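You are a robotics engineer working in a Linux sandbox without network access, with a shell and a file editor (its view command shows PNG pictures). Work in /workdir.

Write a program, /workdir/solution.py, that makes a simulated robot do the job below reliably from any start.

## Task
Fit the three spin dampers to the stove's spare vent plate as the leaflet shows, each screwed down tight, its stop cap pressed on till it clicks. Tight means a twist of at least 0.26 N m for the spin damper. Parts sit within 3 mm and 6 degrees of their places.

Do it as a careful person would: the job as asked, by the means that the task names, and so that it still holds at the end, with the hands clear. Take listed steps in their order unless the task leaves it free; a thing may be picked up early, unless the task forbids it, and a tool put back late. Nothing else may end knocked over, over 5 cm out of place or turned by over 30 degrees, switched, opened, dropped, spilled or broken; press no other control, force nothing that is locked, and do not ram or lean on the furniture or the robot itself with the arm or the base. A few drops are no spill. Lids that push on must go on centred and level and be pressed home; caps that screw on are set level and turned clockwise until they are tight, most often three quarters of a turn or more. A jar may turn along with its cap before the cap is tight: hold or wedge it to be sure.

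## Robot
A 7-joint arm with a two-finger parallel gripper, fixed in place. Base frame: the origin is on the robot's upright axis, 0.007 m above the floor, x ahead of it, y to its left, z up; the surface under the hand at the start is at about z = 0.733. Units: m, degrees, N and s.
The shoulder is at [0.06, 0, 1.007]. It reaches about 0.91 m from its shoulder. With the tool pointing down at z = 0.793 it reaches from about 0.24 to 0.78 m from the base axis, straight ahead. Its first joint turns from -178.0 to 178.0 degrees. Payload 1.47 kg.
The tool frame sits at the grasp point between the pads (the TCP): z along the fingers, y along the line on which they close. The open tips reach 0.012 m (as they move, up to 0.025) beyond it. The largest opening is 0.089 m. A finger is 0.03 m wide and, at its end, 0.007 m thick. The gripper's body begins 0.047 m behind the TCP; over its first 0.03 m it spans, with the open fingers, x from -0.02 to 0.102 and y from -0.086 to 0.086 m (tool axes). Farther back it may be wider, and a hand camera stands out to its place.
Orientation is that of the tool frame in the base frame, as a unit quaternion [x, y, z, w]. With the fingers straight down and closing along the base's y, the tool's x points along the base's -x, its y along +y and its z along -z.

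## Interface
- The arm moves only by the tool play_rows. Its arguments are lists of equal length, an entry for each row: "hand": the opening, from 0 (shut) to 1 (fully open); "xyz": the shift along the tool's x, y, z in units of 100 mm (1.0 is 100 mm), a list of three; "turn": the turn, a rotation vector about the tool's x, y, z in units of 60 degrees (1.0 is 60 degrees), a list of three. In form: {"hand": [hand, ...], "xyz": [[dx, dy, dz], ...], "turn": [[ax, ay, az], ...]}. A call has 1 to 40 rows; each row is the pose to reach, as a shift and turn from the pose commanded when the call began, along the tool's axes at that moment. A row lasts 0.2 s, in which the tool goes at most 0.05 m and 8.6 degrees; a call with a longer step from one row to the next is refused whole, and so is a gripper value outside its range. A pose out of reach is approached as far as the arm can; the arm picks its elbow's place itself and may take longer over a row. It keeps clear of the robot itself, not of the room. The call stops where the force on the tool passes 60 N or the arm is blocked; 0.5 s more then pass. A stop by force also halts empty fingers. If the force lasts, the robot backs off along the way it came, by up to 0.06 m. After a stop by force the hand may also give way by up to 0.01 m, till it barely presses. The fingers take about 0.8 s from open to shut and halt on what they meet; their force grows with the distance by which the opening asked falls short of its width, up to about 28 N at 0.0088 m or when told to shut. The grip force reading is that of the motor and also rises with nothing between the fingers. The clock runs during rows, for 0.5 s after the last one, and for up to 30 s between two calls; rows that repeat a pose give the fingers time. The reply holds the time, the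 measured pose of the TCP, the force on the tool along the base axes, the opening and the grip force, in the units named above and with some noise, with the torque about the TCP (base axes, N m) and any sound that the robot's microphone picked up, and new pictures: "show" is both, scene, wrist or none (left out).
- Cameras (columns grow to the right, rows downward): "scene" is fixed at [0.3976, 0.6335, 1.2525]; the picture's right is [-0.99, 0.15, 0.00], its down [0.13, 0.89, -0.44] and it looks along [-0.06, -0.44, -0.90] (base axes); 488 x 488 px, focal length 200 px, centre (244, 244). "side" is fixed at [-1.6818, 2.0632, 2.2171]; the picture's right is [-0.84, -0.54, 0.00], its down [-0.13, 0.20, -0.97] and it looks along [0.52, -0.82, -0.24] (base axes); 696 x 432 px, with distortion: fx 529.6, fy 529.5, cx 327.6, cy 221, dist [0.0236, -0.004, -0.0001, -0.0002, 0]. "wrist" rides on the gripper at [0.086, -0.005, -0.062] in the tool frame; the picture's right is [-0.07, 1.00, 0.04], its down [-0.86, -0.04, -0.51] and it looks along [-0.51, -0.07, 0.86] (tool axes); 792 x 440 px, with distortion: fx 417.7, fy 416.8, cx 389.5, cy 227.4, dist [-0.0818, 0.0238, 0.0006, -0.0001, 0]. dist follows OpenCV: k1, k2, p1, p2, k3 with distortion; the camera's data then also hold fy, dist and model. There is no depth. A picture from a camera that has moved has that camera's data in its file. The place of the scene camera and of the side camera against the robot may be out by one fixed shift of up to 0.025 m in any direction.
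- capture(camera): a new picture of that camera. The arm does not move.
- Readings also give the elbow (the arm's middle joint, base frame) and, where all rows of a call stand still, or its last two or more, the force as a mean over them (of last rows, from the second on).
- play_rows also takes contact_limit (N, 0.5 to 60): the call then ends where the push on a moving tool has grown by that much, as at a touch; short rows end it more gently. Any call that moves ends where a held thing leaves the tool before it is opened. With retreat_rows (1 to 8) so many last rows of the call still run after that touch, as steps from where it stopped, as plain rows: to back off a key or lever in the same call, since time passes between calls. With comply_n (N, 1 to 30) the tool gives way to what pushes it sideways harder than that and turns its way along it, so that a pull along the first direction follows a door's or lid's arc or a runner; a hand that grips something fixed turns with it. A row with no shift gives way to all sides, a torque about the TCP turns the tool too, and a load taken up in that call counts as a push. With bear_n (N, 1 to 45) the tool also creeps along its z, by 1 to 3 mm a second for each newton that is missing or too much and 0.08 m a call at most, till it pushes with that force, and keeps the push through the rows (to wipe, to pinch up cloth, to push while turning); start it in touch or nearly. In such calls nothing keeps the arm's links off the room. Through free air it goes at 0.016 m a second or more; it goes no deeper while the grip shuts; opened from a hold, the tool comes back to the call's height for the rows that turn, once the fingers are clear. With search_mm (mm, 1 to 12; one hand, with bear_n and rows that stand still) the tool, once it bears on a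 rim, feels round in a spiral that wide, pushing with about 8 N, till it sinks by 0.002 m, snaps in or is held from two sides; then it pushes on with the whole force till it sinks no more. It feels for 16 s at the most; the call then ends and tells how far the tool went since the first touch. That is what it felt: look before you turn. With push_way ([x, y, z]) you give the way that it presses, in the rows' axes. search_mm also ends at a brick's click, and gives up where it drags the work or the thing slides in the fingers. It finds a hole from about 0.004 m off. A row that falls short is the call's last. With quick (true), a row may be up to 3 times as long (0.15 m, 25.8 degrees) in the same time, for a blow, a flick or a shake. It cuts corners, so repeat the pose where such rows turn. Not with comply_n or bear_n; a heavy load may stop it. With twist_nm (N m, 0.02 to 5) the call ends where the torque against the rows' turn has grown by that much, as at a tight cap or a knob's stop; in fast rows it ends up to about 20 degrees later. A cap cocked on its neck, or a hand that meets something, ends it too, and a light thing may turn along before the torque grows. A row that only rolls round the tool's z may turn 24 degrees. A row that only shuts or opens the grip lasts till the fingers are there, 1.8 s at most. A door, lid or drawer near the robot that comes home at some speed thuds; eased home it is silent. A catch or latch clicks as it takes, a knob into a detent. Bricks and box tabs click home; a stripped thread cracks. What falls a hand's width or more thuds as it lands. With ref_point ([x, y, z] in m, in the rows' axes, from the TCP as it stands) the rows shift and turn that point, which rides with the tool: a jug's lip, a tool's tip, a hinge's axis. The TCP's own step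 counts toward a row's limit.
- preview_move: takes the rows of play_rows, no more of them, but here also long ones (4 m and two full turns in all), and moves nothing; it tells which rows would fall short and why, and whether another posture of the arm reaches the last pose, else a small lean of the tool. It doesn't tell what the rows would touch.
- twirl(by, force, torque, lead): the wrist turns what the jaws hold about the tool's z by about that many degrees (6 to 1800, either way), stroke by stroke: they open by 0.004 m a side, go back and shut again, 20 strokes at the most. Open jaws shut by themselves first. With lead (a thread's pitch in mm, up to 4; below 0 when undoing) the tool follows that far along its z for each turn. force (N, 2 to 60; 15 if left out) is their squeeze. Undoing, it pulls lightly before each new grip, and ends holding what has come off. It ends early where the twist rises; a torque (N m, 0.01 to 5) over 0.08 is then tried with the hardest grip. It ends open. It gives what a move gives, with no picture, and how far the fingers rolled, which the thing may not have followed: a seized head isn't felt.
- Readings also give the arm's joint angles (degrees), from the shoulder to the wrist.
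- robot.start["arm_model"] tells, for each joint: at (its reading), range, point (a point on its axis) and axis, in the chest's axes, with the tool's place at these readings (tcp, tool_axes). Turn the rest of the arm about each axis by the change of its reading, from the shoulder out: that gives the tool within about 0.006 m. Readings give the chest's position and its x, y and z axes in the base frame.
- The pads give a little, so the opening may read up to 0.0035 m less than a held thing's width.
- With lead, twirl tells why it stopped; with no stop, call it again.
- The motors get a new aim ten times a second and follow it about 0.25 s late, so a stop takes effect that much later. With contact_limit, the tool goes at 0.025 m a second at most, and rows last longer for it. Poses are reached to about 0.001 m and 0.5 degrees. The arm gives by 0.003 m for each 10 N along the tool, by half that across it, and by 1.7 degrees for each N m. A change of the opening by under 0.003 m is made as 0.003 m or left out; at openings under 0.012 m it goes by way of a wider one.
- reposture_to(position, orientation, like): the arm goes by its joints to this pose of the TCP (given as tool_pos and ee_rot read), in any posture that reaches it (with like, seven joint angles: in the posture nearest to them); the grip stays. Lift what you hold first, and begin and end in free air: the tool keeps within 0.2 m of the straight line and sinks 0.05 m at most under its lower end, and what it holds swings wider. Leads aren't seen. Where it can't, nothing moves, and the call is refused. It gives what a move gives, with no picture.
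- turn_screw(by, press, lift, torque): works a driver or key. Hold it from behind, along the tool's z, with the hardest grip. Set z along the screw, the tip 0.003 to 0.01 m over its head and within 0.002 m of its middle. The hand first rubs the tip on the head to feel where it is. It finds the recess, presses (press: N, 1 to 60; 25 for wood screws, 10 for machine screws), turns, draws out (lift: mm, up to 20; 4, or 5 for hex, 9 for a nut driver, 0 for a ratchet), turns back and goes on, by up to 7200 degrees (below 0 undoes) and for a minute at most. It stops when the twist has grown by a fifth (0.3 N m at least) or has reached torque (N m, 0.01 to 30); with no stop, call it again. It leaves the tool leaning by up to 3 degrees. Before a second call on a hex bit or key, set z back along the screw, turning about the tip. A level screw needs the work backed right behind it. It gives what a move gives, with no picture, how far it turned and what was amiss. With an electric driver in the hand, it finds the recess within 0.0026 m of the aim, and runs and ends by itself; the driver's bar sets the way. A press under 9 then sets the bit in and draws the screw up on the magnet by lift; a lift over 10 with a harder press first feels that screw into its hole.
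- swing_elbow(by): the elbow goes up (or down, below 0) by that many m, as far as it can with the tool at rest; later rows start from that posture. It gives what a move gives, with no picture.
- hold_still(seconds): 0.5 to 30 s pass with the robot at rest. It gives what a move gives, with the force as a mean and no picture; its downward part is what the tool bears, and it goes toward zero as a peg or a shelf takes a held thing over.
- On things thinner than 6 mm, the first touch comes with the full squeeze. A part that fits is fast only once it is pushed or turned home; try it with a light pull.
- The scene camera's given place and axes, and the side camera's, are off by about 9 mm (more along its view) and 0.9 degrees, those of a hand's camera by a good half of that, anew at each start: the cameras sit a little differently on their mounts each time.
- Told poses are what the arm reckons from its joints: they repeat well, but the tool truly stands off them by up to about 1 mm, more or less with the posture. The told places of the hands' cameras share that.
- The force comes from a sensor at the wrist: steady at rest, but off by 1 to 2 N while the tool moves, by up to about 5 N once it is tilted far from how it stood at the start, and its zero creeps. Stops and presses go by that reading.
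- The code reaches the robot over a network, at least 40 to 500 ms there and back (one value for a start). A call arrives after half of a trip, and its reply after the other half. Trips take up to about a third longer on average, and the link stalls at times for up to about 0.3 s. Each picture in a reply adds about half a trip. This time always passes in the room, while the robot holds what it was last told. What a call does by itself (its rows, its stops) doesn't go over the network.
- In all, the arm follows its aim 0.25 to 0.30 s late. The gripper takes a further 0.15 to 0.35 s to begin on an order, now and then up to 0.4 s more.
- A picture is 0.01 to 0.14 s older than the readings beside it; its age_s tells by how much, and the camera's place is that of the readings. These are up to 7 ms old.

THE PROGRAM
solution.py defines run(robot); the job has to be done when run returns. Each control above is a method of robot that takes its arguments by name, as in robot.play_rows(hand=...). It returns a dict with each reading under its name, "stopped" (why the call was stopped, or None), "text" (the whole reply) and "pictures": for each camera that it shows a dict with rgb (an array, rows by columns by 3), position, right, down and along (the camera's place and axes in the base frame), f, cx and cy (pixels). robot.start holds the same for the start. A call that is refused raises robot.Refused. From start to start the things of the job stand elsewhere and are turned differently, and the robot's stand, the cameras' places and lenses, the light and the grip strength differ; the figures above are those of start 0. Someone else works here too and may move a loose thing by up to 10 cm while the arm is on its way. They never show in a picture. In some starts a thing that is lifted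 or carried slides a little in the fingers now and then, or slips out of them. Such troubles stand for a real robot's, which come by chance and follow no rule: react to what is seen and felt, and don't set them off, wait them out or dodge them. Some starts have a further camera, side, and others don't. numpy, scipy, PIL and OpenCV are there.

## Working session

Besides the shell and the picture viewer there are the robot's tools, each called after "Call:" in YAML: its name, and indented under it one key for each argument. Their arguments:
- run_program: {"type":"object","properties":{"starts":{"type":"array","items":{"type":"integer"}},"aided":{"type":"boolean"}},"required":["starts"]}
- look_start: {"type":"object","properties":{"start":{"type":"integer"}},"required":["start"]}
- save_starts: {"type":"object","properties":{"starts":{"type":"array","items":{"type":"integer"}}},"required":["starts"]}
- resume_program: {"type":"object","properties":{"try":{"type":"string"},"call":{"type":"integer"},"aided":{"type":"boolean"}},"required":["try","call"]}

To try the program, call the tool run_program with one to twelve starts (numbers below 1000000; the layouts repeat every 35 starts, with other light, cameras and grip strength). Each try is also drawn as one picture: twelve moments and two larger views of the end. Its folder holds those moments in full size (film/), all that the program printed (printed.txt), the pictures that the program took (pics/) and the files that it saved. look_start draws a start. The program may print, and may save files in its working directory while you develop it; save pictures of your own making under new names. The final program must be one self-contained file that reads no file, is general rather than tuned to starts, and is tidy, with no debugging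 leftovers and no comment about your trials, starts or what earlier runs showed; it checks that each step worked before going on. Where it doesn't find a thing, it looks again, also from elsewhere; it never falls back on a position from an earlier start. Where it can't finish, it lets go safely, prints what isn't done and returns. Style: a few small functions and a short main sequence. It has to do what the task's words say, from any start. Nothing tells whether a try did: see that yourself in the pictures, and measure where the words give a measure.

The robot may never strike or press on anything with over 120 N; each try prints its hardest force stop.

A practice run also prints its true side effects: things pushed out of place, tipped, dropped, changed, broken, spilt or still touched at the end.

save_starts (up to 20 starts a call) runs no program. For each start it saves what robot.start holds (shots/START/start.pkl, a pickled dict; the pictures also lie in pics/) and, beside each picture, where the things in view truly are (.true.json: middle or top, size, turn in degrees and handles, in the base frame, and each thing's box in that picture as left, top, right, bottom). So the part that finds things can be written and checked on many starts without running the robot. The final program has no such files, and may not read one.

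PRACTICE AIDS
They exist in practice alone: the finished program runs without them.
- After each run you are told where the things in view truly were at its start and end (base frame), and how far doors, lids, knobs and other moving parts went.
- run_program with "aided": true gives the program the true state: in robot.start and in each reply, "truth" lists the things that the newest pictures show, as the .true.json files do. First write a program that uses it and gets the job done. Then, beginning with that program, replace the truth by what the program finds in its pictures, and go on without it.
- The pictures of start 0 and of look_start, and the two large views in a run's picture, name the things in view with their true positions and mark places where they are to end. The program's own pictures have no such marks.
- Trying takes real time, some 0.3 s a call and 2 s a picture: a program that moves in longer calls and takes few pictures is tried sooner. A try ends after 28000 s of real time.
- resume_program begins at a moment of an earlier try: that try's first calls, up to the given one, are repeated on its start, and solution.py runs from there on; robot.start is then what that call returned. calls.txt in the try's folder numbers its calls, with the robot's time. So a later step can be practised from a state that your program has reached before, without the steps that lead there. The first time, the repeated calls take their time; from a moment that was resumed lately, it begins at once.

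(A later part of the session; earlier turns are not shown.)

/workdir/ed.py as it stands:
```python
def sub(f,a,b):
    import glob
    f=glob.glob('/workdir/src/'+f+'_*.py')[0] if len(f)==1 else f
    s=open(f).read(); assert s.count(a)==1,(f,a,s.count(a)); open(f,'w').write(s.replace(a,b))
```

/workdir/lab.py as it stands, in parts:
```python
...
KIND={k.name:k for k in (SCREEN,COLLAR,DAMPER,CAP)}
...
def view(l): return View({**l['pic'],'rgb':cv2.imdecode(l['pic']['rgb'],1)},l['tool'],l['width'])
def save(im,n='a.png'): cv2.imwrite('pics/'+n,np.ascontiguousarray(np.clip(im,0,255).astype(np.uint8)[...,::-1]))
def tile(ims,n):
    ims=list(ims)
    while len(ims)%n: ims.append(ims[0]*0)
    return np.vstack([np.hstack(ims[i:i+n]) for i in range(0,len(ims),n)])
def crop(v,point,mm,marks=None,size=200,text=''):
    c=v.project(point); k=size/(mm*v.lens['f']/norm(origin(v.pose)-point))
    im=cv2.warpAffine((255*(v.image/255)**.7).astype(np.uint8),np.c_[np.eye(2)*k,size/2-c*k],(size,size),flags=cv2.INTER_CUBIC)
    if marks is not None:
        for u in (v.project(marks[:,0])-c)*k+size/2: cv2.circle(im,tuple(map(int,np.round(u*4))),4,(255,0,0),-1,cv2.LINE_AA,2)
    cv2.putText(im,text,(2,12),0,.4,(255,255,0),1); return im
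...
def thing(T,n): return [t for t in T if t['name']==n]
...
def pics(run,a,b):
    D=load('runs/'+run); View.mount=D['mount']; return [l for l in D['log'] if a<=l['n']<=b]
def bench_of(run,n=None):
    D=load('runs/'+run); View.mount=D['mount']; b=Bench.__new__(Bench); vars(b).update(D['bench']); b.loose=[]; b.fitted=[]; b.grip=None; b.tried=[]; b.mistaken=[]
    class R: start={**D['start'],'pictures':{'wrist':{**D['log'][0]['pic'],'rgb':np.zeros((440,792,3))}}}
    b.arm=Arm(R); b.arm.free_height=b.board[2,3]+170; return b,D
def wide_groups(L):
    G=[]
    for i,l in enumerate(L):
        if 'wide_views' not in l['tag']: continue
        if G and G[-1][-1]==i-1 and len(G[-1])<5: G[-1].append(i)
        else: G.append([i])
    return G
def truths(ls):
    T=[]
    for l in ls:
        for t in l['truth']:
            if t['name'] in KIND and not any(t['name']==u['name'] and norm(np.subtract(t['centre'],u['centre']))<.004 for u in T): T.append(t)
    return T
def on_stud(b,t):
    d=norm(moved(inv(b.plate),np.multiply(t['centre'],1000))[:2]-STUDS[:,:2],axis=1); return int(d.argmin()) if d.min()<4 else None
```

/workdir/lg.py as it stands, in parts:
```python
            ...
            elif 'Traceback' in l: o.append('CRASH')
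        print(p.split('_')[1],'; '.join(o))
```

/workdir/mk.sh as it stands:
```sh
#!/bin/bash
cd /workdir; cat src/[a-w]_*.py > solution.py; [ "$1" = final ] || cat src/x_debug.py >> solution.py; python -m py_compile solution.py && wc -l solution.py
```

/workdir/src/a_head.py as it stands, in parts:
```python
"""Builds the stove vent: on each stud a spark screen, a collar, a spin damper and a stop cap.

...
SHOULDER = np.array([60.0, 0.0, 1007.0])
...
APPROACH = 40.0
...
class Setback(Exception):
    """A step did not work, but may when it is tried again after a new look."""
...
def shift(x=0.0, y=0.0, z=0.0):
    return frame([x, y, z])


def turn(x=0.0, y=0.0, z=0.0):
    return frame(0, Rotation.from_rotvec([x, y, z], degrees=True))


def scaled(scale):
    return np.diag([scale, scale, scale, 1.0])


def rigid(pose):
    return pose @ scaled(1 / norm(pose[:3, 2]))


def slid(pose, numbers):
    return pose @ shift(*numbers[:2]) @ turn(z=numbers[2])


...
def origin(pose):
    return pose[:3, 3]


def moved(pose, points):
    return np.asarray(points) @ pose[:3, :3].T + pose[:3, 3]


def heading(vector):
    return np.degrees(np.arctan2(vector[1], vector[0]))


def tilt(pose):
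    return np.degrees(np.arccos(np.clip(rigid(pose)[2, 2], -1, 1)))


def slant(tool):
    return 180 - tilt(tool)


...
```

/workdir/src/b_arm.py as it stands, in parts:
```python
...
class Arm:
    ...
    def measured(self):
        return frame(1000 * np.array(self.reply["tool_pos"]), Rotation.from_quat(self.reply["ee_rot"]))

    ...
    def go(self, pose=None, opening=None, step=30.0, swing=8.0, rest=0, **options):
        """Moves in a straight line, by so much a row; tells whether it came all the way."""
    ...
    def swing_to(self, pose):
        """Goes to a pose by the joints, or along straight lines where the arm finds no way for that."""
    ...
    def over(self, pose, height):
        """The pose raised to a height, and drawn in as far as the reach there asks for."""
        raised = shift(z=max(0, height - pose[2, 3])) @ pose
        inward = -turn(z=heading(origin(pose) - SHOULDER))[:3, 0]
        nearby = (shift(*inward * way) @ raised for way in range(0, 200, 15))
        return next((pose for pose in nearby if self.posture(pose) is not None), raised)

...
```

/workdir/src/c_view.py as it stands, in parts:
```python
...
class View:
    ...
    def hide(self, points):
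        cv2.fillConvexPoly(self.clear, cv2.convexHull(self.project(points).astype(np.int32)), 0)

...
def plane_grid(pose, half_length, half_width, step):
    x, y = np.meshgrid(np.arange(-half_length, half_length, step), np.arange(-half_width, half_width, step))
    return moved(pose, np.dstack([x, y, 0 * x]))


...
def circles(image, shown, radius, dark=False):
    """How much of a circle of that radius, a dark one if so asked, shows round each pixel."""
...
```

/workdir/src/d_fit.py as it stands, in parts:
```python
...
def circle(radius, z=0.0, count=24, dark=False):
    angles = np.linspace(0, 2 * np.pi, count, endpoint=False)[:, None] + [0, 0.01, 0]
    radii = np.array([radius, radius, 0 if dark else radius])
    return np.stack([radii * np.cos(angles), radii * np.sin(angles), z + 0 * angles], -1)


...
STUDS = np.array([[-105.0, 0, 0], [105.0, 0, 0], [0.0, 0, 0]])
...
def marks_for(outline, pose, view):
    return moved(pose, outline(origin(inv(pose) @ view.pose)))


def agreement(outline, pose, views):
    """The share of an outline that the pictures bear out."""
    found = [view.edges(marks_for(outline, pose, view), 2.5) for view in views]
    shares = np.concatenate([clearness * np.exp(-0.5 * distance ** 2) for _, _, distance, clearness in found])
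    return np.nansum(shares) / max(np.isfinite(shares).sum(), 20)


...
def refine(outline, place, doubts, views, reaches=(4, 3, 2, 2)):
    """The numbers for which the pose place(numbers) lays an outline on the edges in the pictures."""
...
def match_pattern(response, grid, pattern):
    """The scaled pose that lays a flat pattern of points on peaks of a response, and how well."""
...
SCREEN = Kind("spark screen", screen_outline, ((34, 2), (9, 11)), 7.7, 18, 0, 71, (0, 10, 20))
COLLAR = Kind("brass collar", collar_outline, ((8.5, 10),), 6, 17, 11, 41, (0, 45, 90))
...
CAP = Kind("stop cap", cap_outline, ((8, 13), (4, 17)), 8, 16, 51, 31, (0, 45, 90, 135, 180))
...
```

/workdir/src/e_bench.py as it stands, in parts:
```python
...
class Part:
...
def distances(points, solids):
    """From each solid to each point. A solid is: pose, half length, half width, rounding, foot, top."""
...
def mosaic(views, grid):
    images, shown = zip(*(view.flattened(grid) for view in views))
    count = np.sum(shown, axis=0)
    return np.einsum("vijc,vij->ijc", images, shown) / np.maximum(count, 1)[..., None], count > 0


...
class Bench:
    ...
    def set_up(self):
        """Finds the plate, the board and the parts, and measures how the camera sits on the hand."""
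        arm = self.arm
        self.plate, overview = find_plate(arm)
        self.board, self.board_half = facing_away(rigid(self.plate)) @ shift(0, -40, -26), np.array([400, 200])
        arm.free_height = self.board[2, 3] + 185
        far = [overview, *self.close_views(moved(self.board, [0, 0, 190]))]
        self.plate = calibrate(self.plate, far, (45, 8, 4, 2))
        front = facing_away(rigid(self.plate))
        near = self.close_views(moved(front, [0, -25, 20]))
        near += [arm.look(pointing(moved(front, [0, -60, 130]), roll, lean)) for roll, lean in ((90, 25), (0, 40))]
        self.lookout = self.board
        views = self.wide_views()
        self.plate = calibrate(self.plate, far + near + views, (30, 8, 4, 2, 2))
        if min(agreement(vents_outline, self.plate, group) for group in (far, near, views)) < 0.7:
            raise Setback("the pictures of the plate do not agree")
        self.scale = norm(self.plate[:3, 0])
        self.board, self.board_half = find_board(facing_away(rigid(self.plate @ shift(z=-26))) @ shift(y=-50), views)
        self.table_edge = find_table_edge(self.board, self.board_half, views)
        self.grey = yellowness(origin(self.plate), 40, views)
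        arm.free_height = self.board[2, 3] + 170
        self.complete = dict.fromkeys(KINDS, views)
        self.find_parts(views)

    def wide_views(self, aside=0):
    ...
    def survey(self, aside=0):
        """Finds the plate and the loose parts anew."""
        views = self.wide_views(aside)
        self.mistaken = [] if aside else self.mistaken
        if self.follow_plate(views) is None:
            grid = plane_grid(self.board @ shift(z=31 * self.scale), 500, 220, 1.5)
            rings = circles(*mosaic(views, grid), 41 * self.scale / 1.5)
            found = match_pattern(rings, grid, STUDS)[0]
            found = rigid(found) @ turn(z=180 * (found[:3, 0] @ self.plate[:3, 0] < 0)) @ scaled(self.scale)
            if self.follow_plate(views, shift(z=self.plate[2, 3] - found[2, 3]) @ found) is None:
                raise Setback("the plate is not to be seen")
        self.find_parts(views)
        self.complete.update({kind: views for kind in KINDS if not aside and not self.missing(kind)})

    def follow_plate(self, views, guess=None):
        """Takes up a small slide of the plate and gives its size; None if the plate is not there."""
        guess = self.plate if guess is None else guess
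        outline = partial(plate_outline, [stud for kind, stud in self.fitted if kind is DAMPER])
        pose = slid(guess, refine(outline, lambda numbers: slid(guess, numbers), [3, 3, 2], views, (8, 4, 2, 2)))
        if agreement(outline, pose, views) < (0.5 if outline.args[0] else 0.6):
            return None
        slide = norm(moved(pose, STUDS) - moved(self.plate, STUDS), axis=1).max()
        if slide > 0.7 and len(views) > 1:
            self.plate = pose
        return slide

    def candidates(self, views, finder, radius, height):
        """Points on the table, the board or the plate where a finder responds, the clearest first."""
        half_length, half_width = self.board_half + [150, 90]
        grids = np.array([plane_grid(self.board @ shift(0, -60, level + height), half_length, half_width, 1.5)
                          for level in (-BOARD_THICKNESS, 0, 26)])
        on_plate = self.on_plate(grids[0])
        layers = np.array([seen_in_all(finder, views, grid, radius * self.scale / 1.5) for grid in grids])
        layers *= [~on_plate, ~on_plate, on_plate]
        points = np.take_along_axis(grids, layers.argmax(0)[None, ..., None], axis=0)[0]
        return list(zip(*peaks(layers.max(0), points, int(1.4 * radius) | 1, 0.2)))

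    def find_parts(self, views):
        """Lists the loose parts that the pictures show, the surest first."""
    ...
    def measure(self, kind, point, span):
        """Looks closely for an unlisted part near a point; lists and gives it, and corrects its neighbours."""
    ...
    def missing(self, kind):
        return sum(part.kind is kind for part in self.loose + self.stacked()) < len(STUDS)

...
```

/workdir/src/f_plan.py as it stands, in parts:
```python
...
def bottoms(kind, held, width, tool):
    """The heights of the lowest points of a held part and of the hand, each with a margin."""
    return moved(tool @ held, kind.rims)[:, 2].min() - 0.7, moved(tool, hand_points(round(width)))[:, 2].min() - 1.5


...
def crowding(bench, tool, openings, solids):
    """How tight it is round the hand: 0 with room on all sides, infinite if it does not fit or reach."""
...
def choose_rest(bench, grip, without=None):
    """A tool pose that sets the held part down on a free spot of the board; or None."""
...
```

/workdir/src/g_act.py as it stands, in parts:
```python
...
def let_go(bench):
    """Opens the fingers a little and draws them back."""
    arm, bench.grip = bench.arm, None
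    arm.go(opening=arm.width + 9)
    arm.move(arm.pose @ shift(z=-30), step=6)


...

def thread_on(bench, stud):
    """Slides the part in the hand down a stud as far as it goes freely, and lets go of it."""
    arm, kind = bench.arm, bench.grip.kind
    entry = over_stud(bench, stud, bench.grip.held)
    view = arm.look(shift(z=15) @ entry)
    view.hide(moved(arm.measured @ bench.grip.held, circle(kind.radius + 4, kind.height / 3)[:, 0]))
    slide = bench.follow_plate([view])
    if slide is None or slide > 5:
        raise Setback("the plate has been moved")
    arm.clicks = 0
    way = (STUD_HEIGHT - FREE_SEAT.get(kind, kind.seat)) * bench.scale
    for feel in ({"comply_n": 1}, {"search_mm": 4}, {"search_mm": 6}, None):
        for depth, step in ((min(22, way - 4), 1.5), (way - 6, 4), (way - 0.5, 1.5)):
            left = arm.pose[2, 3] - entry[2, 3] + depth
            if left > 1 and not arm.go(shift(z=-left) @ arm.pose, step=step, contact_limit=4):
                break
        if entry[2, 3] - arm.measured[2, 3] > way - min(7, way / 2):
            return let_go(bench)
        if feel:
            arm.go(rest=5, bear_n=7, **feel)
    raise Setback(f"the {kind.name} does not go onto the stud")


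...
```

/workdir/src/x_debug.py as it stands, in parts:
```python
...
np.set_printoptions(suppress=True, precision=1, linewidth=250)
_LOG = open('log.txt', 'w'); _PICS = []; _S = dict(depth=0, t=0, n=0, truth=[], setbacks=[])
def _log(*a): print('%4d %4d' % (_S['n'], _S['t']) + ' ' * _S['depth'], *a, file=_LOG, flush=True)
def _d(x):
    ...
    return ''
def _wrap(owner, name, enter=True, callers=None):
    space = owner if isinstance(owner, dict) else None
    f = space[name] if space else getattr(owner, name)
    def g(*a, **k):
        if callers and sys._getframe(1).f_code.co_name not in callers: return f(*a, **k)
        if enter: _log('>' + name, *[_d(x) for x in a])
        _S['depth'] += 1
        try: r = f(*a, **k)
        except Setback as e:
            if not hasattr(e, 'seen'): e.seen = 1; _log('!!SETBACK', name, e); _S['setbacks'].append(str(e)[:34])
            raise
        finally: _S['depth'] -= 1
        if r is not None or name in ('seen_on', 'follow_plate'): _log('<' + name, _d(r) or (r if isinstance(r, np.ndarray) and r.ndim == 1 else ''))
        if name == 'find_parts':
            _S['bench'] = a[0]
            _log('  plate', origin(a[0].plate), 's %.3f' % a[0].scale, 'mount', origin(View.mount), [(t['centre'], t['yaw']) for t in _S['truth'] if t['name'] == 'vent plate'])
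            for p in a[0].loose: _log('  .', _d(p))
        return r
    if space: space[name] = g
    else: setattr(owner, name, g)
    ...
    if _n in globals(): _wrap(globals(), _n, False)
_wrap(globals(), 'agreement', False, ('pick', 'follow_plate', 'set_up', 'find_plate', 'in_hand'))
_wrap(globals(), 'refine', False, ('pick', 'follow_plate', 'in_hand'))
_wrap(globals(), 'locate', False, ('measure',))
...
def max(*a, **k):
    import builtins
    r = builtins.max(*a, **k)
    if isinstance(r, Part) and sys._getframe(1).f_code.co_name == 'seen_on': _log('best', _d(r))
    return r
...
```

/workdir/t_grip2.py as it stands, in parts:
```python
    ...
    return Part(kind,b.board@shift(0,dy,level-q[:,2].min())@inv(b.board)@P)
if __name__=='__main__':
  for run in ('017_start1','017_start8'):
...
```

```bash
cd /workdir && python - <<'E'
from ed import sub
sub('lg.py',"        print(p.split('_')[1],'; '.join(o))","        seen={}; u=[]\n        for x in o:\n            k=x.split(' ',1)[-1] if '!' in x or x=='strays' else None; seen[k]=seen.get(k,0)+1\n            if k is None or seen[k]<=2: u.append(x.replace(' is not where it seemed to be',' not there'))\n        print(p.split('_')[1],'; '.join(u),{k[:25]:n for k,n in seen.items() if k and n>2} or '')")
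E
for r in 019_start1 019_start8 019_start9 019_start12 019_start5 019_start33 021_start3 021_start16 021_start17 021_start18; do echo -n "$r "; grep -B1 "<follow_plate" runs/$r/log.txt | grep agreement | awk '{printf "%s ", substr($4,3,2)}' | cut -c1-190; echo; done | grep -v '^$'
cat > /tmp/t.py <<'E'
exec(open('lab.py').read())
DAMPER=replace(DAMPER,seat=14)
ims=[]
for run,a,b,cov in (('021_start16',924,924,[0,1,2]),('021_start16',1000,1011,[0,1,2]),('021_start17',62,73,[]),('021_start18',948,948,[0,1])):
    ls=pics(run,a,b); l=ls[len(ls)//2]; v=view(l); o=partial(plate_outline,cov)
    ims.append(crop(v,origin(l['plate']),400,marks_for(o,l['plate'],v),600,'%.2f'%agreement(o,l['plate'],[v])))
save(tile(ims,2))
E
python /tmp/t.py
```

```text
019_start1 86 77 89 81 75 81 71 82 79 83 82 71 82 80 88 65 66 89 58 62 65 56 53 53 62 61 59 63 62 60 62 59 61 
019_start8 88 80 86 79 90 81 71 80 78 81 80 82 78 71 85 62 65 89 58 63 81 58 61 58 61 63 63 62 65 65 59 58 59 57 59 65 65 64 
019_start9 90 85 93 83 95 85 79 84 81 87 83 90 85 83 90 65 69 94 60 63 90 59 62 66 61 66 69 65 67 66 64 65 66 
019_start12 86 83 93 81 78 80 86 81 80 86 82 77 82 84 89 64 67 94 57 58 65 66 57 59 59 57 64 62 63 63 61 62 54 64 64 
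019_start5 83 82 89 86 81 84 86 79 82 84 84 77 85 86 80 62 64 90 59 62 63 60 60 62 62 63 66 67 63 65 59 40 48 60 64 62 
019_start33 88 80 87 80 89 83 82 84 81 87 80 87 80 82 82 81 63 65 89 59 60 77 59 58 59 63 60 61 62 61 62 66 63 63 
021_start3 78 75 85 82 78 78 89 81 72 71 77 82 77 77 80 82 77 88 82 75 81 77 85 68 67 91 62 60 69 54 54 57 58 59 59 59 57 62 60 61 58 53 61 62 
021_start16 79 79 82 76 80 72 80 69 62 90 75 79 78 73 76 79 79 80 78 81 77 80 81 59 57 89 54 54 64 49 48 50 51 53 49 51 53 50 41 42 51 55 51 55 55 51 52 52 52 53 52 52 51 54 44 43 51 53 52 53 
021_start17 59 60 60 62 67 74 87 76 64 70 69 69 86 71 67 72 65 72 66 72 68 72 71 73 68 68 76 75 69 81 74 68 87 64 63 90 59 60 55 55 67 55 61 60 55 66 58 59 
021_start18 82 77 81 81 87 76 73 64 72 66 73 65 73 64 74 65 71 72 72 77 71 60 65 71 84 58 57 61 48 49 50 52 51 59 58 52 52 48 49 49 51 46 54 47 
```

View /workdir/pics/a.png

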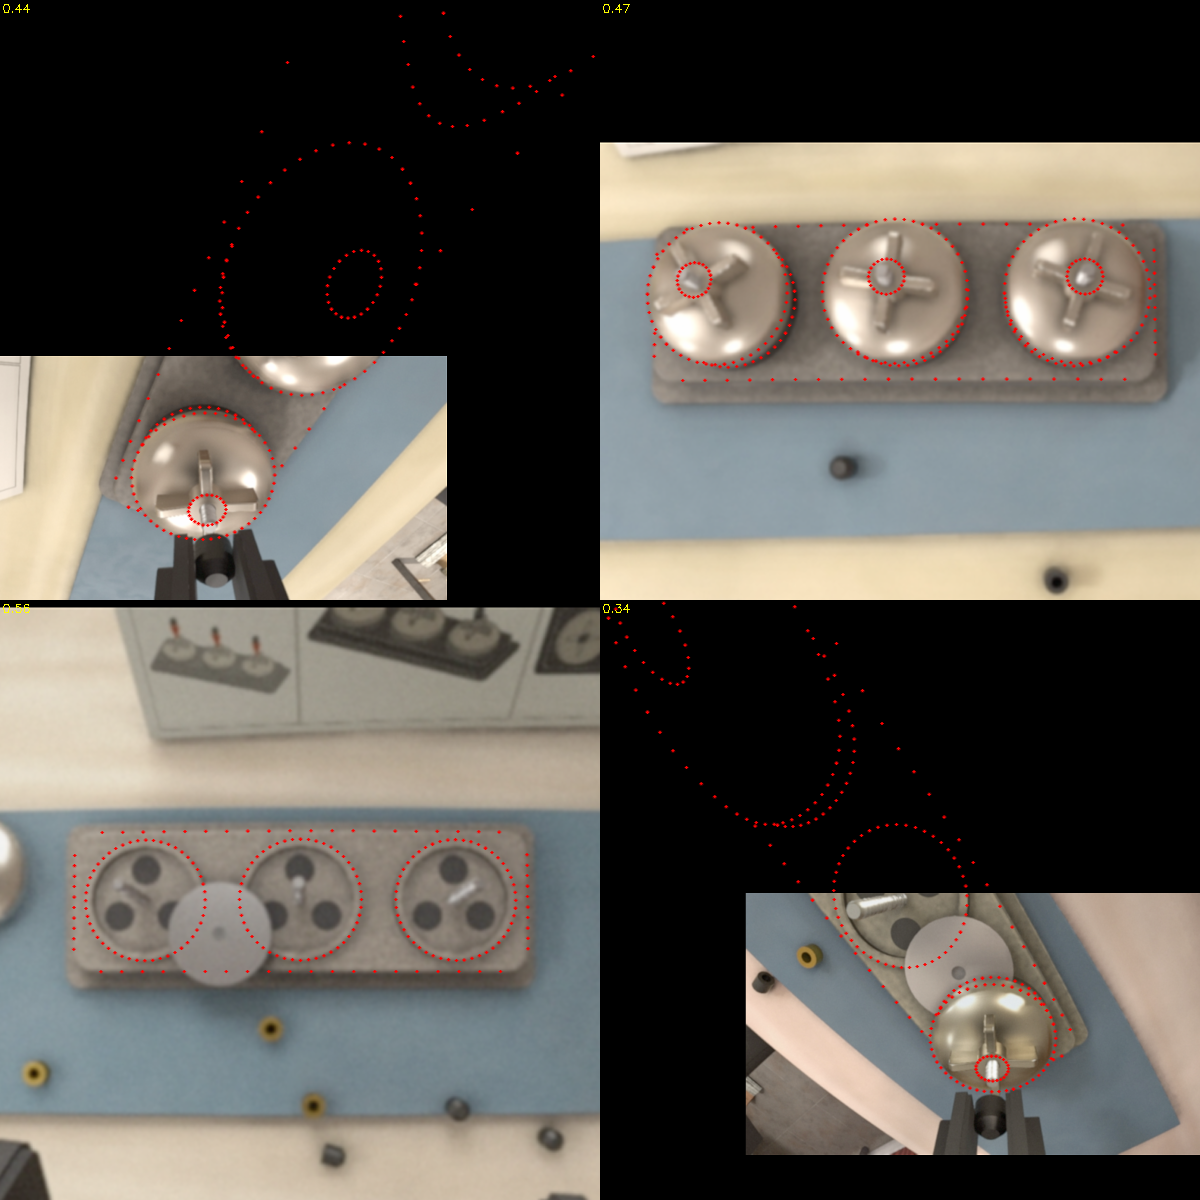

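```bash
cd /workdir && cat > t_fp.py <<'E'
exec(open('lab.py').read())
import sys
rng=np.random.default_rng(1); R={}
for run in sys.argv[1:]:
    if run.startswith('021'): DAMPER=replace(DAMPER,seat=14)
    b,D=bench_of(run); L=D['log']; G=[g for g in wide_groups(L)][1::3]
    G+=[[i] for i,l in enumerate(L) if 'thread_on' in l['tag']]
    G+=[[i,i+1,i+2] for i,l in enumerate(L) if 'seen_on' in l['tag'] and 'seen_on' not in L[i-1]['tag']][::2]
    for g in G:
        ls=[L[i] for i in g]; plate=L[min(g[-1]+1,len(L)-1)]['plate']; b.plate=plate
        cov=sorted({on_stud(b,t) for l in L[:g[-1]+1][-40:] for t in thing(l['truth'],'spin damper') if t['centre'][2]*1000<plate[2,3]+40}-{None})
        vs=[view(l) for l in ls]
        if len(g)==1 and ls[0]['held']:
            k=KIND[ls[0]['held'][0]]; vs[0].hide(moved(ls[0]['tool']@ls[0]['held'][1],circle(k.radius+4,k.height/3)[:,0]))
        o=partial(plate_outline,cov)
        for name,d in (('true',0),('near',rng.uniform(8,20)),('far',rng.uniform(20,100))):
            guess=plate@turn(z=(w:=rng.uniform(0,360)))@shift(d)@turn(z=-w)
            pose=slid(guess,refine(o,lambda n:slid(guess,n),[3,3,2],vs,(8,4,2,2)))
            if d and norm(origin(pose-plate))<2: continue
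            q=agreement(o,pose,vs); c=np.mean([agreement(o,pose@shift(x,y),vs) for x,y in product((-5,5),repeat=2)])
            R.setdefault((len(g) if len(g)<4 else 5,name),[]).append((q,c,q/c,q-c))
np.set_printoptions(precision=2)
for k,v in sorted(R.items()): print(k,len(v),*np.percentile(v,[0,10,50,90,100],axis=0).T)
E
time (python t_fp.py 019_start1 019_start12 021_start16 > /tmp/a.txt 2>&1 & python t_fp.py 019_start8 019_start9 021_start17 > /tmp/b.txt 2>&1; wait); cat /tmp/a.txt; echo; cat /tmp/b.txt
```

```text
(1, 'far') 36 [0.09 0.15 0.25 0.36 0.44] [0.07 0.12 0.2  0.31 0.35] [1.   1.03 1.16 1.46 2.15] [0.   0.01 0.04 0.09 0.15]
(1, 'near') 36 [0.15 0.23 0.3  0.42 0.45] [0.15 0.21 0.27 0.34 0.36] [0.92 0.96 1.12 1.49 1.93] [-0.03 -0.01  0.03  0.14  0.2 ]
(1, 'true') 36 [0.49 0.53 0.79 0.9  0.94] [0.21 0.22 0.31 0.35 0.37] [1.79 1.97 2.47 3.2  4.  ] [0.24 0.29 0.48 0.61 0.63]
(3, 'far') 22 [0.12 0.16 0.25 0.33 0.35] [0.11 0.16 0.24 0.31 0.35] [0.98 1.   1.05 1.1  1.18] [-0.   -0.    0.01  0.02  0.05]
(3, 'near') 22 [0.23 0.29 0.36 0.41 0.44] [0.24 0.27 0.31 0.35 0.37] [0.99 1.03 1.09 1.26 1.37] [-0.    0.01  0.03  0.08  0.11]
(3, 'true') 22 [0.53 0.53 0.64 0.82 0.83] [0.25 0.3  0.35 0.37 0.38] [1.61 1.65 1.88 2.45 2.47] [0.21 0.22 0.28 0.46 0.48]
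(5, 'far') 10 [0.15 0.16 0.23 0.33 0.38] [0.14 0.16 0.22 0.32 0.38] [1.   1.01 1.04 1.06 1.08] [-0.    0.    0.01  0.01  0.02]
(5, 'near') 10 [0.32 0.33 0.39 0.49 0.56] [0.31 0.32 0.36 0.42 0.49] [0.9  0.94 1.06 1.29 1.42] [-0.05 -0.02  0.02  0.11  0.17]
(5, 'true') 10 [0.44 0.51 0.75 0.81 0.86] [0.34 0.35 0.39 0.41 0.43] [1.31 1.44 1.87 2.08 2.15] [0.11 0.16 0.35 0.43 0.43]

(1, 'far') 32 [0.11 0.17 0.24 0.37 0.48] [0.1  0.16 0.22 0.28 0.36] [0.92 0.99 1.12 1.36 1.67] [-0.02 -0.    0.02  0.1   0.19]
(1, 'near') 32 [0.25 0.28 0.33 0.41 0.5 ] [0.23 0.24 0.29 0.35 0.42] [0.86 1.02 1.2  1.39 1.56] [-0.06  0.01  0.05  0.11  0.16]
(1, 'true') 32 [0.61 0.65 0.86 0.9  0.96] [0.26 0.29 0.32 0.35 0.36] [2.06 2.14 2.63 2.93 3.16] [0.32 0.34 0.53 0.61 0.65]
(3, 'far') 21 [0.15 0.17 0.23 0.3  0.33] [0.14 0.17 0.22 0.29 0.33] [0.96 0.97 1.04 1.13 1.25] [-0.01 -0.01  0.01  0.03  0.04]
(3, 'near') 21 [0.3  0.3  0.34 0.43 0.47] [0.26 0.3  0.32 0.34 0.38] [0.89 0.98 1.08 1.32 1.44] [-0.04 -0.01  0.03  0.11  0.14]
(3, 'true') 21 [0.59 0.61 0.72 0.83 0.85] [0.29 0.33 0.34 0.35 0.36] [1.64 1.77 2.17 2.47 2.53] [0.23 0.26 0.39 0.5  0.52]
(5, 'far') 10 [0.14 0.16 0.27 0.33 0.35] [0.15 0.16 0.25 0.31 0.32] [0.94 1.01 1.08 1.11 1.11] [-0.01  0.    0.02  0.03  0.03]
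(5, 'near') 10 [0.35 0.39 0.47 0.52 0.57] [0.31 0.34 0.36 0.39 0.4 ] [1.01 1.08 1.31 1.43 1.46] [0.   0.03 0.11 0.16 0.17]
(5, 'true') 10 [0.55 0.57 0.65 0.73 0.8 ] [0.32 0.35 0.36 0.4  0.41] [1.46 1.47 1.87 1.96 2.04] [0.18 0.19 0.3  0.37 0.39]
real	0m9.550s
user	0m17.821s
sys	0m0.240s
```

```bash
cd /workdir && python - <<'E'
s=open('src/e_bench.py').read()
a=s.index('        if self.follow_plate(views) is None:'); b=s.index('        self.find_parts(views)\n        self.complete.update')
s=s[:a]+'''        grid = plane_grid(self.board @ shift(z=31 * self.scale), 500, 220, 1.5)
        rings = rigid(match_pattern(circles(*mosaic(views, grid), 41 * self.scale / 1.5), grid, STUDS)[0])
        rings = rings @ turn(z=180 * (rings[:3, 0] @ self.plate[:3, 0] < 0)) @ scaled(self.scale)
        self.follow_plate(views, shift(z=self.plate[2, 3] - rings[2, 3]) @ rings)
'''+s[b:]
a=s.index('    def follow_plate'); b=s.index('    def candidates')
s=s[:a]+'''    def follow_plate(self, views, *guesses):
        """Finds the plate near its last place or a guess; gives how far it has slid, and takes that up."""
        outline = partial(plate_outline, [stud for kind, stud in self.fitted if kind is DAMPER])
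        guesses += tuple(self.plate @ shift(*way) for way in ((0, 0), (6, 6), (6, -6), (-6, 6), (-6, -6)))
        poses = [slid(guess, refine(outline, partial(slid, guess), [3, 3, 2], views, (8, 4, 2, 2))) for guess in guesses]
        pose = max(poses, key=lambda pose: agreement(outline, pose, views))
        chance = np.mean([agreement(outline, pose @ shift(*way), views) for way in product((-5, 5), repeat=2)])
        if agreement(outline, pose, views) < chance + 0.1:
            raise Setback("the plate is not where it was")
        slide = norm(moved(pose, STUDS) - moved(self.plate, STUDS), axis=1).max()
        if slide > 0.7 and len(views) > 1:
            self.plate = pose
        return slide

'''+s[b:]
open('src/e_bench.py','w').write(s)
from ed import sub
sub('g','''    slide = bench.follow_plate([view])
    if slide is None or slide > 5:
''','''    if bench.follow_plate([view]) > 5:
''')
sub('src/x_debug.py',"('pick', 'follow_plate', 'set_up'","('pick', 'set_up'")
sub('src/x_debug.py',"('pick', 'follow_plate', 'in_hand')","('pick', 'in_hand')")
E
python lg.py 021 17 1205 1215 | cut -c1-190; for r in 019_start1 019_start8 019_start9 021_start17 021_start16; do echo -n "$r "; grep "<follow_plate" runs/$r/log.txt | awk '{printf "%.1f ", $4}' | cut -c1-300; done; python lg.py 021 18 274 289 | grep "<measure\|<choose"; python lg.py 021 17 431 496 | grep "<measure\|<choose";  python lg.py 021 18 859 861
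```

```text
1205 ~ repo [451.8 409.9 918.5] j7 76 F [-0.1 0.4 -0.4] Tz -0.02 w 15.6
1206 ~ [451.5 409.6 874.9] j7 76 F [0.3 0.6 -0.1] Tz -0.04 w 15.6
1207 <refine [-0.3 -0.6 -0.2]
1207 <agreement 0.676
1207 <follow_plate 0.872
1208 ~ {cl: 4} [451.6 409.9 869.3] j7 76 F [-0.2 0.2 0.4] Tz -0.03 w 15.6 stopped in row 8: FORCE
1209 ~ {'bear_n': 7, 'comply_n': 1} [451.3 410.1 869.] j7 76 F [-0.1 -0.4 6.9] Tz -0.03 w 15.6
1210 ~ {cl: 4} [450.5 409.1 868.3] j7 76 F [0.4 0.1 -0.5] Tz -0.03 w 15.6 heard: snap stopped in row 4: FORCE
1211 ~ {'bear_n': 7, 'search_mm': 4} [449.5 408.5 867.7] j7 76 F [-0.6 -0.5 1.6] Tz -0.03 w 15.6 the tool went since the first touch: [-0.001, -0.0007, 0.0] stopped in row 6: 
1212 ~ {cl: 4} [449.5 408.4 867.7] j7 76 F [0.5 0.3 -0.1] Tz -0.03 w 15.6 stopped in row 4: FORCE
1213 ~ {'bear_n': 7, 'search_mm': 6} [439.5 413.9 865.8] j7 77 F [0.2 1.1 5.7] Tz -0.03 w 15.1 the tool went since the first touch: [-0.01, 0.0056, -0.002]
1214 ~ {cl: 4} [438.5 413. 865.8] j7 77 F [0.3 0. -0.3] Tz -0.03 w 15.1 stopped in row 3: FORCE
1214 !!SETBACK thread_on the stop cap does not go onto the stud
1214 >recover
1215 >set_down
019_start1 0.5 0.4 0.3 0.4 0.7 0.3 0.2 0.5 0.4 0.4 0.2 0.5 0.2 0.1 0.5 0.5 0.6 0.6 0.5 1.2 0.6 0.2 0.8 0.7 0.4 0.3 0.2 0.2 0.2 0.3 0.0 0.4 0.2 
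019_start8 0.2 0.1 0.2 0.1 0.3 0.2 0.2 0.3 0.0 0.1 0.2 0.1 0.1 0.1 0.4 3.6 0.7 0.6 1.1 0.8 0.5 0.2 0.7 0.3 0.2 0.1 0.4 1.0 0.6 0.8 0.3 0.2 0.1 0.1 0.4 0.6 0.1 0.2 
019_start9 0.5 0.5 0.5 0.3 0.3 0.2 0.3 0.5 0.6 0.5 0.3 0.4 0.2 0.3 0.6 0.3 0.2 1.0 0.7 0.4 0.3 0.4 0.9 0.1 1.3 1.0 0.3 0.9 1.1 1.5 0.7 0.4 0.2 
021_start17 0.0 0.0 0.4 0.2 0.3 0.1 0.4 0.3 0.2 0.2 0.3 0.4 0.3 0.3 0.1 0.3 0.4 0.2 0.4 0.1 0.3 0.2 0.2 0.1 0.2 0.3 0.2 0.3 0.3 0.4 0.3 0.4 0.3 0.2 0.3 0.3 0.3 0.2 0.2 0.1 0.9 2.8 0.5 0.6 0.4 0.5 0.4 0.5 
021_start16 0.1 0.1 0.3 0.2 0.2 0.2 0.1 0.1 0.3 0.2 0.2 0.0 0.2 0.4 0.2 0.1 0.5 0.3 0.1 0.4 0.2 0.1 0.3 0.0 0.0 0.2 0.3 0.3 0.8 0.0 0.0 0.7 0.2 0.5 0.0 0.1 0.3 0.0 0.0 0.0 0.1 0.4 1.3 0.4 0.4 0.2 0.6 1.0 0.4 0.3 0.1 0.2 0.3 0.2 0.0 0.0 0.1 0.2 0.2 0.3 
281 <measure screen@[623.7 246.2 789.2] t179 q0.86 err[-0.3 -0.8 -0.8] tt180
289 <measure screen@[623.6 246.3 789.4] t180 q0.88 err[-0.4 -0.7 -0.6] tt180
445 <measure screen@[508.5 504.1 741.1] t0 q0.73 err[-0.5 1.1 0.1] tt0
454 <measure screen@[597.6 140.2 753.] t1 q0.85 err[-0.4 0.2 0.] tt0
454 <choose_grip grip lean0 slant1 roll1 mid[0. -0. 23.1] w17 open31 pitch0
496 <measure screen@[508.5 504.1 740.7] t1 q0.75 err[-0.5 1.1 -0.3] tt0
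859 <locate cap@[434.8 229.6 754.1] t89 q0.76 err[-0.2 -1.4 -0.9] tt88
859 <measure cap@[434.8 229.6 754.1] t89 q0.76 err[-0.2 -1.4 -0.9] tt88
859 <choose_grip grip lean75 slant14 roll174 mid[0.5 0. 22.4] w16 open30 pitch55
859 >pick cap@[434.8 229.6 754.1] t89 q0.76 err[-0.2 -1.4 -0.9] tt88 grip lean75 slant14 roll174 mid[0.5 0. 22.4] w16 open30 pitch55
860 ~ [435.1 229.6 878.3] j7 110 F [0.2 0.6 -0.5] Tz 0.02 w 29.2
861 ~ [434.1 229.7 937.8] j7 110 F [0.1 0. -0.2] Tz 0.02 w 29.2
861 !!SETBACK pick a pose is out of reach
861 >recover
```

```bash
cd /workdir && cat > /tmp/t.py <<'E'
exec(open('lab.py').read())
done=set()
for p in sorted(glob.glob('runs/01[679]_*')+glob.glob('runs/021*')):
    if p.split('_')[1] in done: continue
    done.add(p.split('_')[1]); b,D=bench_of(p[5:]); T=[t for l in D['log'] for t in thing(l['truth'],'damper leaflet')]
    if T: t=T[0]; print(p[-7:],moved(inv(b.board),np.multiply(t['centre'],1000))-[0,b.board_half[1],0],round(t['yaw']-heading(b.board[:3,0])),t['size'],t['tilt'],'edge',round(moved(inv(b.board),origin(b.table_edge))[1]+b.board_half[1]), sorted({t['name'] for l in D['log'] for t in l['truth'] if t['name'] not in KIND and not t['name'].startswith(('damper','vent')) and 'centre' in t and (abs(moved(inv(b.board),np.multiply(t['centre'],1000)))<[650,350,200]).all()}))
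E
python /tmp/t.py; python lg.py 021 17 1168 1195 | grep -v "~" | cut -c1-120
```

```text
_start2 [ 10.4 186.2 120.9] -3 [0.42, 0.193, 0.265] 0 edge -90 []
start26 [ 50.3 167.9 121.3] -13 [0.42, 0.193, 0.265] 0 edge -90 []
_start1 [ 36.1 168.1 121.6] -7 [0.42, 0.193, 0.265] 0 edge -85 []
start15 [ 25.8 150.5 121.6] 2 [0.42, 0.193, 0.265] 0 edge -92 []
start24 [-20.1 169.  120.1] -9 [0.42, 0.193, 0.265] 0 edge -88 []
start33 [ 14.3 163.6 120.9] -14 [0.42, 0.193, 0.265] 0 edge -88 []
_start8 [-130.4  183.6  121.6] 5 [0.42, 0.193, 0.265] 0 edge -85 []
_start9 [-40.9 165.7 120.2] 8 [0.42, 0.193, 0.265] 0 edge -100 []
start12 [-122.7  178.9  121.2] 10 [0.42, 0.193, 0.265] 0 edge -90 []
_start5 [-62.7 188.9 120.8] 6 [0.42, 0.193, 0.265] 0 edge -88 []
start16 [ -3.6 176.2 121.6] 4 [0.42, 0.193, 0.265] 0 edge -90 []
start17 [ 97.7 156.6 120.7] 2 [0.42, 0.193, 0.265] 0 edge -90 []
start18 [ 15.2 195.8 120.7] 2 [0.42, 0.193, 0.265] 0 edge -90 []
_start3 [ 70.5 179.2 121.2] 8 [0.42, 0.193, 0.265] 0 edge -85 []
1168 DROP stop cap 1.0
1168 !!SETBACK fit drop
1168 >recover
1174 >fit stop cap 0 1
1174 >survey
1185 <refine [-0.1 -0.1 -0.]
1185 <agreement 0.552
1185 <follow_plate 0.129
1185 plate [517. 331.7 772.5] s 0.971 mount [-1.7 0.2 0.] [([0.517, 0.331, 0.789], -50.0)]
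1185 . damper@[185.6 486.8 758.3] t14 q0.66 err[-0.4 0.8 -1.7] tt13
1185 . collar@[416.8 232.1 751.9] t3 q0.84 err[-0.2 1.1 -0.1] tt0
1185 . cap@[479.1 156.8 755.6] t1 q0.77 err[-0.9 0.8 0.6] tt0
1185 . cap@[396.9 198.8 742.4] t88 q0.78 err[-0.1 0.8 -0.6] tt88
1185 . cap@[214.4 446.7 742.8] t80 q0.61
1185 >measure stop cap [479.1 156.8 755.6] 16.667
1193 <locate cap@[479.2 156.5 755.6] t2 q0.77 err[-0.8 0.5 0.6] tt0
1193 <measure cap@[479.2 156.5 755.6] t2 q0.77 err[-0.8 0.5 0.6] tt0
1193 <choose_grip grip lean0 slant2 roll11 mid[0. 0. 20.5] w16 open30 pitch0
1193 >pick cap@[479.2 156.5 755.6] t2 q0.77 err[-0.8 0.5 0.6] tt0 grip lean0 slant2 roll11 mid[0. 0. 20.5] w16 open30 pi
```

```bash
cd /workdir && python - <<'E'
from ed import sub
sub('g',"if attempt and bench.missing(kind) else None","if attempt else None")
sub('g','''        if entry[2, 3] - arm.measured[2, 3] > way - min(7, way / 2):
            return let_go(bench)
        if feel:
''','''        gone = entry[2, 3] - arm.measured[2, 3]
        if gone > way - min(7, way / 2):
            return let_go(bench)
        if feel and gone > -6:
''')
sub('e','''        return self.board @ shift(y=self.board_half[1] + 20) @ turn(x=-20) @ shift(y=100), 330, 100, margin, -99, 290
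''','''        foot = max([self.board_half[1]] + [moved(inv(self.board), part.middle)[1] + part.kind.radius for part in self.loose])
        return self.board @ shift(y=foot + 15) @ turn(x=-20) @ shift(y=100), 330, 100, margin, -99, 290
''')
sub('b','''    def rise(self, height=None):''','''    def above(self, pose, *others):
        """The pose raised into free air, the higher the more it or the others slant."""
        return self.over(pose, self.free_height + 0.7 * max(map(slant, (pose, *others))))

    def rise(self, height=None):''')
sub('b','''        height = self.free_height + 0.7 * max(slant(self.pose), slant(pose))
        self.rise(height)
        self.swing_to(self.over(pose, height))
        over_studs = self.over(pose, height - 50)
''','''        overhead = self.above(pose, self.pose)
        self.rise(self.above(self.pose, pose)[2, 3])
        self.swing_to(overhead)
        over_studs = self.over(pose, self.above(pose)[2, 3] - 50)
''')
sub('f','''        if askew < kind.rights_itself or kind.small and abs(askew - 90) < 21:
            fall = max(np.subtract(*bottoms(kind, held, width, tool)), 0)
            outcome = 45 * (askew / kind.rights_itself) ** 2 if askew < kind.rights_itself else 60 + abs(askew - 90) / 2
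''','''        if askew < kind.rights_itself or kind.small and abs(askew - 90) < 21 or askew > 172:
            fall = max(np.subtract(*bottoms(kind, held, width, tool)), 0)
            outcome = 45 * (askew / kind.rights_itself) ** 2 if askew < kind.rights_itself else 60 + abs(askew - 90)
''')
sub('f',"that leaves a held part upright, or else on its side.","that leaves a held part upright, or else on its side or head.")
sub('f','''                if (cost < least - 0.5 and crowding(bench, tool @ shift(z=-APPROACH), (grip.opening,), solids) < np.inf
''','''                if (cost < least - 0.5 and accessible(bench, tool @ shift(z=-APPROACH), grip.opening, solids)
''')
sub('f','''def choose_grip(''','''def accessible(bench, tool, opening, solids):
    """Whether the hand can come down to this pose from free air."""
    overhead = bench.arm.above(tool)
    return all(crowding(bench, pose, (opening,), solids) < np.inf for pose in np.linspace(tool, overhead, 4))


def choose_grip(''')
sub('f','''        if room[index] > radius + 5 and crowding(bench, shift(*down) @ tool, (grip.width + 14,), solids) < 6:
            return shift(*down) @ tool
''','''        tool, opening = shift(*down) @ tool, grip.width + 14
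        if room[index] > radius + 5 and crowding(bench, tool, (opening,), solids) < 6 and accessible(bench, tool, opening, solids):
            return tool
''')
sub('g',"arm.go(arm.over(arm.pose, arm.free_height + 0.7 * slant(arm.pose)), step=15)","arm.go(arm.above(arm.pose), step=15)")
E
cat > t_case.py <<'E'
# re-plan a measured situation: run, call number of the last picture of measure
exec(open('lab.py').read()); exec(open('src/x_debug.py').read().split('def _wrap')[0].replace("open('log.txt', 'w')","sys.stdout"))
def case(run,n,kind,point,fitted=None):
    b,D=bench_of(run); L=[l for l in D['log'] if l['n']<=n]; b.plate=L[-1]['plate']; g=wide_groups(L)[-1]
    b.fitted=fitted if fitted is not None else [(KIND[t['name']],on_stud(b,t)) for t in truths([L[i] for i in g]) if on_stud(b,t) is not None]
    b.find_parts([view(L[i]) for i in g]); point=np.array(point,float); b.loose=[p for p in b.loose if norm(p.middle-point)>10]
    b.close_views=lambda p:[view(l) for l in L[-3:]]; part=b.measure(kind,point,20); t=time.time(); grip=choose_grip(b,part)
    print(run,_d(part),moved(inv(b.board),part.middle),_d(grip),'%.0fs'%(time.time()-t)); return b,part,grip
if __name__=='__main__':
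    case('021_start18',289,SCREEN,[623.6,246.3,789.4]); case('021_start17',496,SCREEN,[508.5,504.1,740.7]); case('021_start18',859,CAP,[434.8,229.6,754.1])
E
python t_case.py; python t_grip2.py 1 2>&1 | tail -30 | cut -c1-170
```

```text
021_start18 screen@[623.6 246.3 789.4] t180 q0.88 [63.3 33.2 31.1] grip lean175 slant5 roll80 mid[-0.4  0.  19.4] w67 open81 pitch0 40s
021_start17 screen@[508.6 504.1 740.7] t1 q0.74 [-136.6  143.    -6.5] grip lean0 slant1 roll-147 mid[ 0.  -0.  23.1] w17 open31 pitch0 0s
021_start18 cap@[434.8 229.6 754.1] t89 q0.76 [ -40.4 -125.5   -4.2] grip lean90 slant1 roll-6 mid[-0.5  0.  21. ] w16 open30 pitch0 9s
op cap 90 0  w17 lean-135 slant0 x11 pitch0 ->90 12s | op cap 90 30  w20 lean90 slant0 x11 pitch0 ->90 13s | op cap 90 60  w20 lean90 slant0 x11 pitch0 ->90 13s | op cap 

op cap 90 0  w16 lean-135 slant0 x11 pitch0 ->90 12s | op cap 90 30  w20 lean90 slant0 x11 pitch0 ->90 14s | op cap 90 60  w19 lean90 slant0 x11 pitch0 ->90 13s | op cap 
```

```bash
cd /workdir && cat t_grip2.py | head -30; cat > t_chain.py <<'E'
exec(open('lab.py').read())
import sys
b,D=bench_of(sys.argv[1]); L=D['log']; b.plate=L[-1]['plate']; b.find_parts([view(L[i]) for i in wide_groups(L)[0]]); base=[p for p in b.loose if p.kind is DAMPER]
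def lay(kind,xy,R,z=0):
    P=shift(*xy[:2],0)@R@scaled(b.scale)@shift(z=-kind.height/2); return Part(kind,shift(z=b.board[2,3]+z-moved(P,kind.rims)[:,2].min())@P)
def chain(part):
    o=[]
    for _ in range(4):
        b.loose=base+[part]; g=choose_grip(b,part)
        if g is None: return o+['NONE']
        if g.ready: return o
        r=choose_rest(b,g,part); P=rigid(r@g.held); t=tilt(P); k=part.kind; o.append('%d/%d>%d'%(slant(g.tool),g.pitch,t))
        if t<k.rights_itself or k is COLLAR and t>139: return o
        part=lay(k,Part(k,r@g.held).middle,turn(z=heading(P[:3,2]))@turn(y=180 if t>170 else 90))
    return o+['LOOP']
for kind,t in eval(sys.argv[2]):
    print(kind.name,t,*[' '.join(chain(lay(kind,moved(b.board,[0,-y,0]),turn(z=heading(b.board[:3,1])+w)@turn(y=t),z)))+' |' for y,z in ((70,0),(b.board_half[1]+kind.radius+12,-11.5)) for w in ((0,60,120,170,180) if t<180 else (0,))],flush=True)
E
time (python t_chain.py 019_start1 "[(CAP,90),(CAP,180),(SCREEN,180)]" > /tmp/a.txt 2>&1 & python t_chain.py 019_start8 "[(CAP,90),(CAP,135)]" > /tmp/b.txt 2>&1; wait); cat /tmp/a.txt /tmp/b.txt
```

```text
exec(open('lab.py').read())
import sys
rng=np.random.default_rng(int(sys.argv[1]))
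def dg(g,part):
    if g is None: return 'NONE'
    up=g.held[:3,2]; return '%s w%.0f lean%.0f slant%.0f x%.0f pitch%d ->%.0f'%('R' if g.ready else '',g.width,heading([-up[2],up[0]]),slant(g.tool),Part(g.kind,g.held).middle[0],g.pitch,tilt(turn(x=180)@turn(y=g.pitch)@g.held))
def rest(b,kind,x,y,level,t,way,spin=0,touch=None):
    P=b.board@shift(x,y,level)@turn(z=way)@turn(y=t)@turn(z=spin)@S(b.scale)@shift(z=-kind.height/2)
    rims=np.vstack([circle(r,z)[:,0] for r,h in kind.body for z in (0,h)]); q=moved(inv(b.board)@P,rims)
    dy=0 if touch is None else -(b.board_half[1]-1)-touch-q[:,1].max()
    return Part(kind,b.board@shift(0,dy,level-q[:,2].min())@inv(b.board)@P)
if __name__=='__main__':
  for run in ('017_start1','017_start8'):
    b,D=bench_of(run); E=-b.board_half[1]+1
    cases=[(CAP,90,w,0) for w in (0,30,60,90,-90,-45)]+[(COLLAR,90,w,0) for w in (0,45,90)]+[(CAP,180,0,0),(CAP,135,90,0),(CAP,135,-90,0),(CAP,135,0,0),(CAP,0,0,0),(COLLAR,0,0,0),(COLLAR,48,-90,-.5),(CAP,50,-90,-.5)]
    for kind,t,way,touch in cases:
        part=rest(b,kind,rng.uniform(-250,250),E,-11.5,t,way,touch=touch); b.loose=[part]; t0=time.time()
        print(kind.name[-6:],t,way,dg(choose_grip(b,part),part),'%.0fs'%(time.time()-t0),end=' | ')
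    for kind,t in ((CAP,90),(CAP,90),(CAP,180),(CAP,135),(COLLAR,90),(SCREEN,160),(SCREEN,180),(DAMPER,180),(DAMPER,125)):
        part=rest(b,kind,rng.uniform(220,300),-30,0,t,rng.uniform(0,360),rng.uniform(0,90)); b.loose=[part]; t0=time.time()
        print('free',kind.name[-6:],t,dg(choose_grip(b,part),part),'%.0fs'%(time.time()-t0),end=' | ')
    print('\n')
stop cap 90 9/10>90 9/65>14 | 9/65>14 | 54/-15>20 | 9/65>14 | 9/10>90 54/-15>20 | 14/55>19 | 0/0>89 9/65>14 | 59/-15>14 | 9/65>14 | 0/0>90 54/-15>20 |
stop cap 180 9/60>110 9/65>14 | 10/60>110 9/65>14 |
spark screen 180 40/70>69 | 35/75>69 |
stop cap 90 0/0>89 0/0>89 0/0>90 9/65>14 | 9/65>14 | 9/65>14 | 9/65>14 | 54/-15>20 | 14/55>19 | 0/0>89 5/5>90 5/75>20 | 59/-15>15 | 54/-15>20 | 9/65>14 |
stop cap 135 9/-35>90 9/65>14 | 9/35>90 0/0>90 9/65>14 | 35/-10>90 9/65>14 | 35/-10>90 9/65>14 | 35/-10>90 9/65>14 | 25/10>99 5/75>20 | 35/-5>95 9/65>14 | 44/0>90 64/-10>14 | 35/-10>90 9/65>14 | 35/-10>90 9/65>14 |
real	1m51.825s
user	3m19.171s
sys	0m0.439s
```

```bash
cd /workdir && python - <<'E'
from ed import sub
sub('f','''    room = np.minimum(distances(spots, solids).min(0), (bench.board_half - abs(moved(inv(bench.board), spots)[:, :2])).min(1))
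    costs = (abs(norm((spots - SHOULDER)[:, :2], axis=1) - 560) / 10 + norm(spots - origin(grip.tool), axis=1) / 20
             - np.minimum(room - radius, 45))
''','''    apart = distances(spots, solids).min(0)
    room = np.minimum(apart, (bench.board_half - abs(moved(inv(bench.board), spots)[:, :2])).min(1))
    costs = (abs(norm((spots - SHOULDER)[:, :2], axis=1) - 560) / 10 + norm(spots - origin(grip.tool), axis=1) / 30
             - np.minimum(room - radius, 45) - np.minimum(apart, 120) / 3)
''')
E
time (python t_chain.py 019_start1 "[(CAP,90),(COLLAR,90)]" > /tmp/a.txt 2>&1 & python t_chain.py 019_start8 "[(CAP,90),(CAP,180),(SCREEN,180)]" > /tmp/b.txt 2>&1; wait); cat /tmp/a.txt /tmp/b.txt; ./mk.sh
```

```text
stop cap 90 9/10>90 9/65>14 | 9/65>14 | 54/-15>20 | 9/65>14 | 9/10>90 54/-15>20 | 14/55>19 | 0/0>89 9/65>14 | 59/-15>14 | 9/65>14 | 0/0>90 54/-15>20 |
brass collar 90 5/65>29 | 9/55>24 | 9/55>24 | 9/55>24 | 34/-20>35 | 14/45>29 | 55/-10>155 | 54/-10>25 | 9/55>24 | 0/0>90 54/-10>25 |
stop cap 90 0/0>89 9/65>14 | 9/65>14 | 9/65>14 | 9/65>14 | 54/-15>20 | 14/55>19 | 0/0>89 9/65>14 | 59/-15>15 | 54/-15>20 | 9/65>14 |
stop cap 180 9/60>110 9/65>14 | 9/60>110 9/65>14 |
spark screen 180 40/70>70 | 70/-40>70 |
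1385 solution.py
real	1m59.269s
user	3m13.585s
sys	0m0.403s
```

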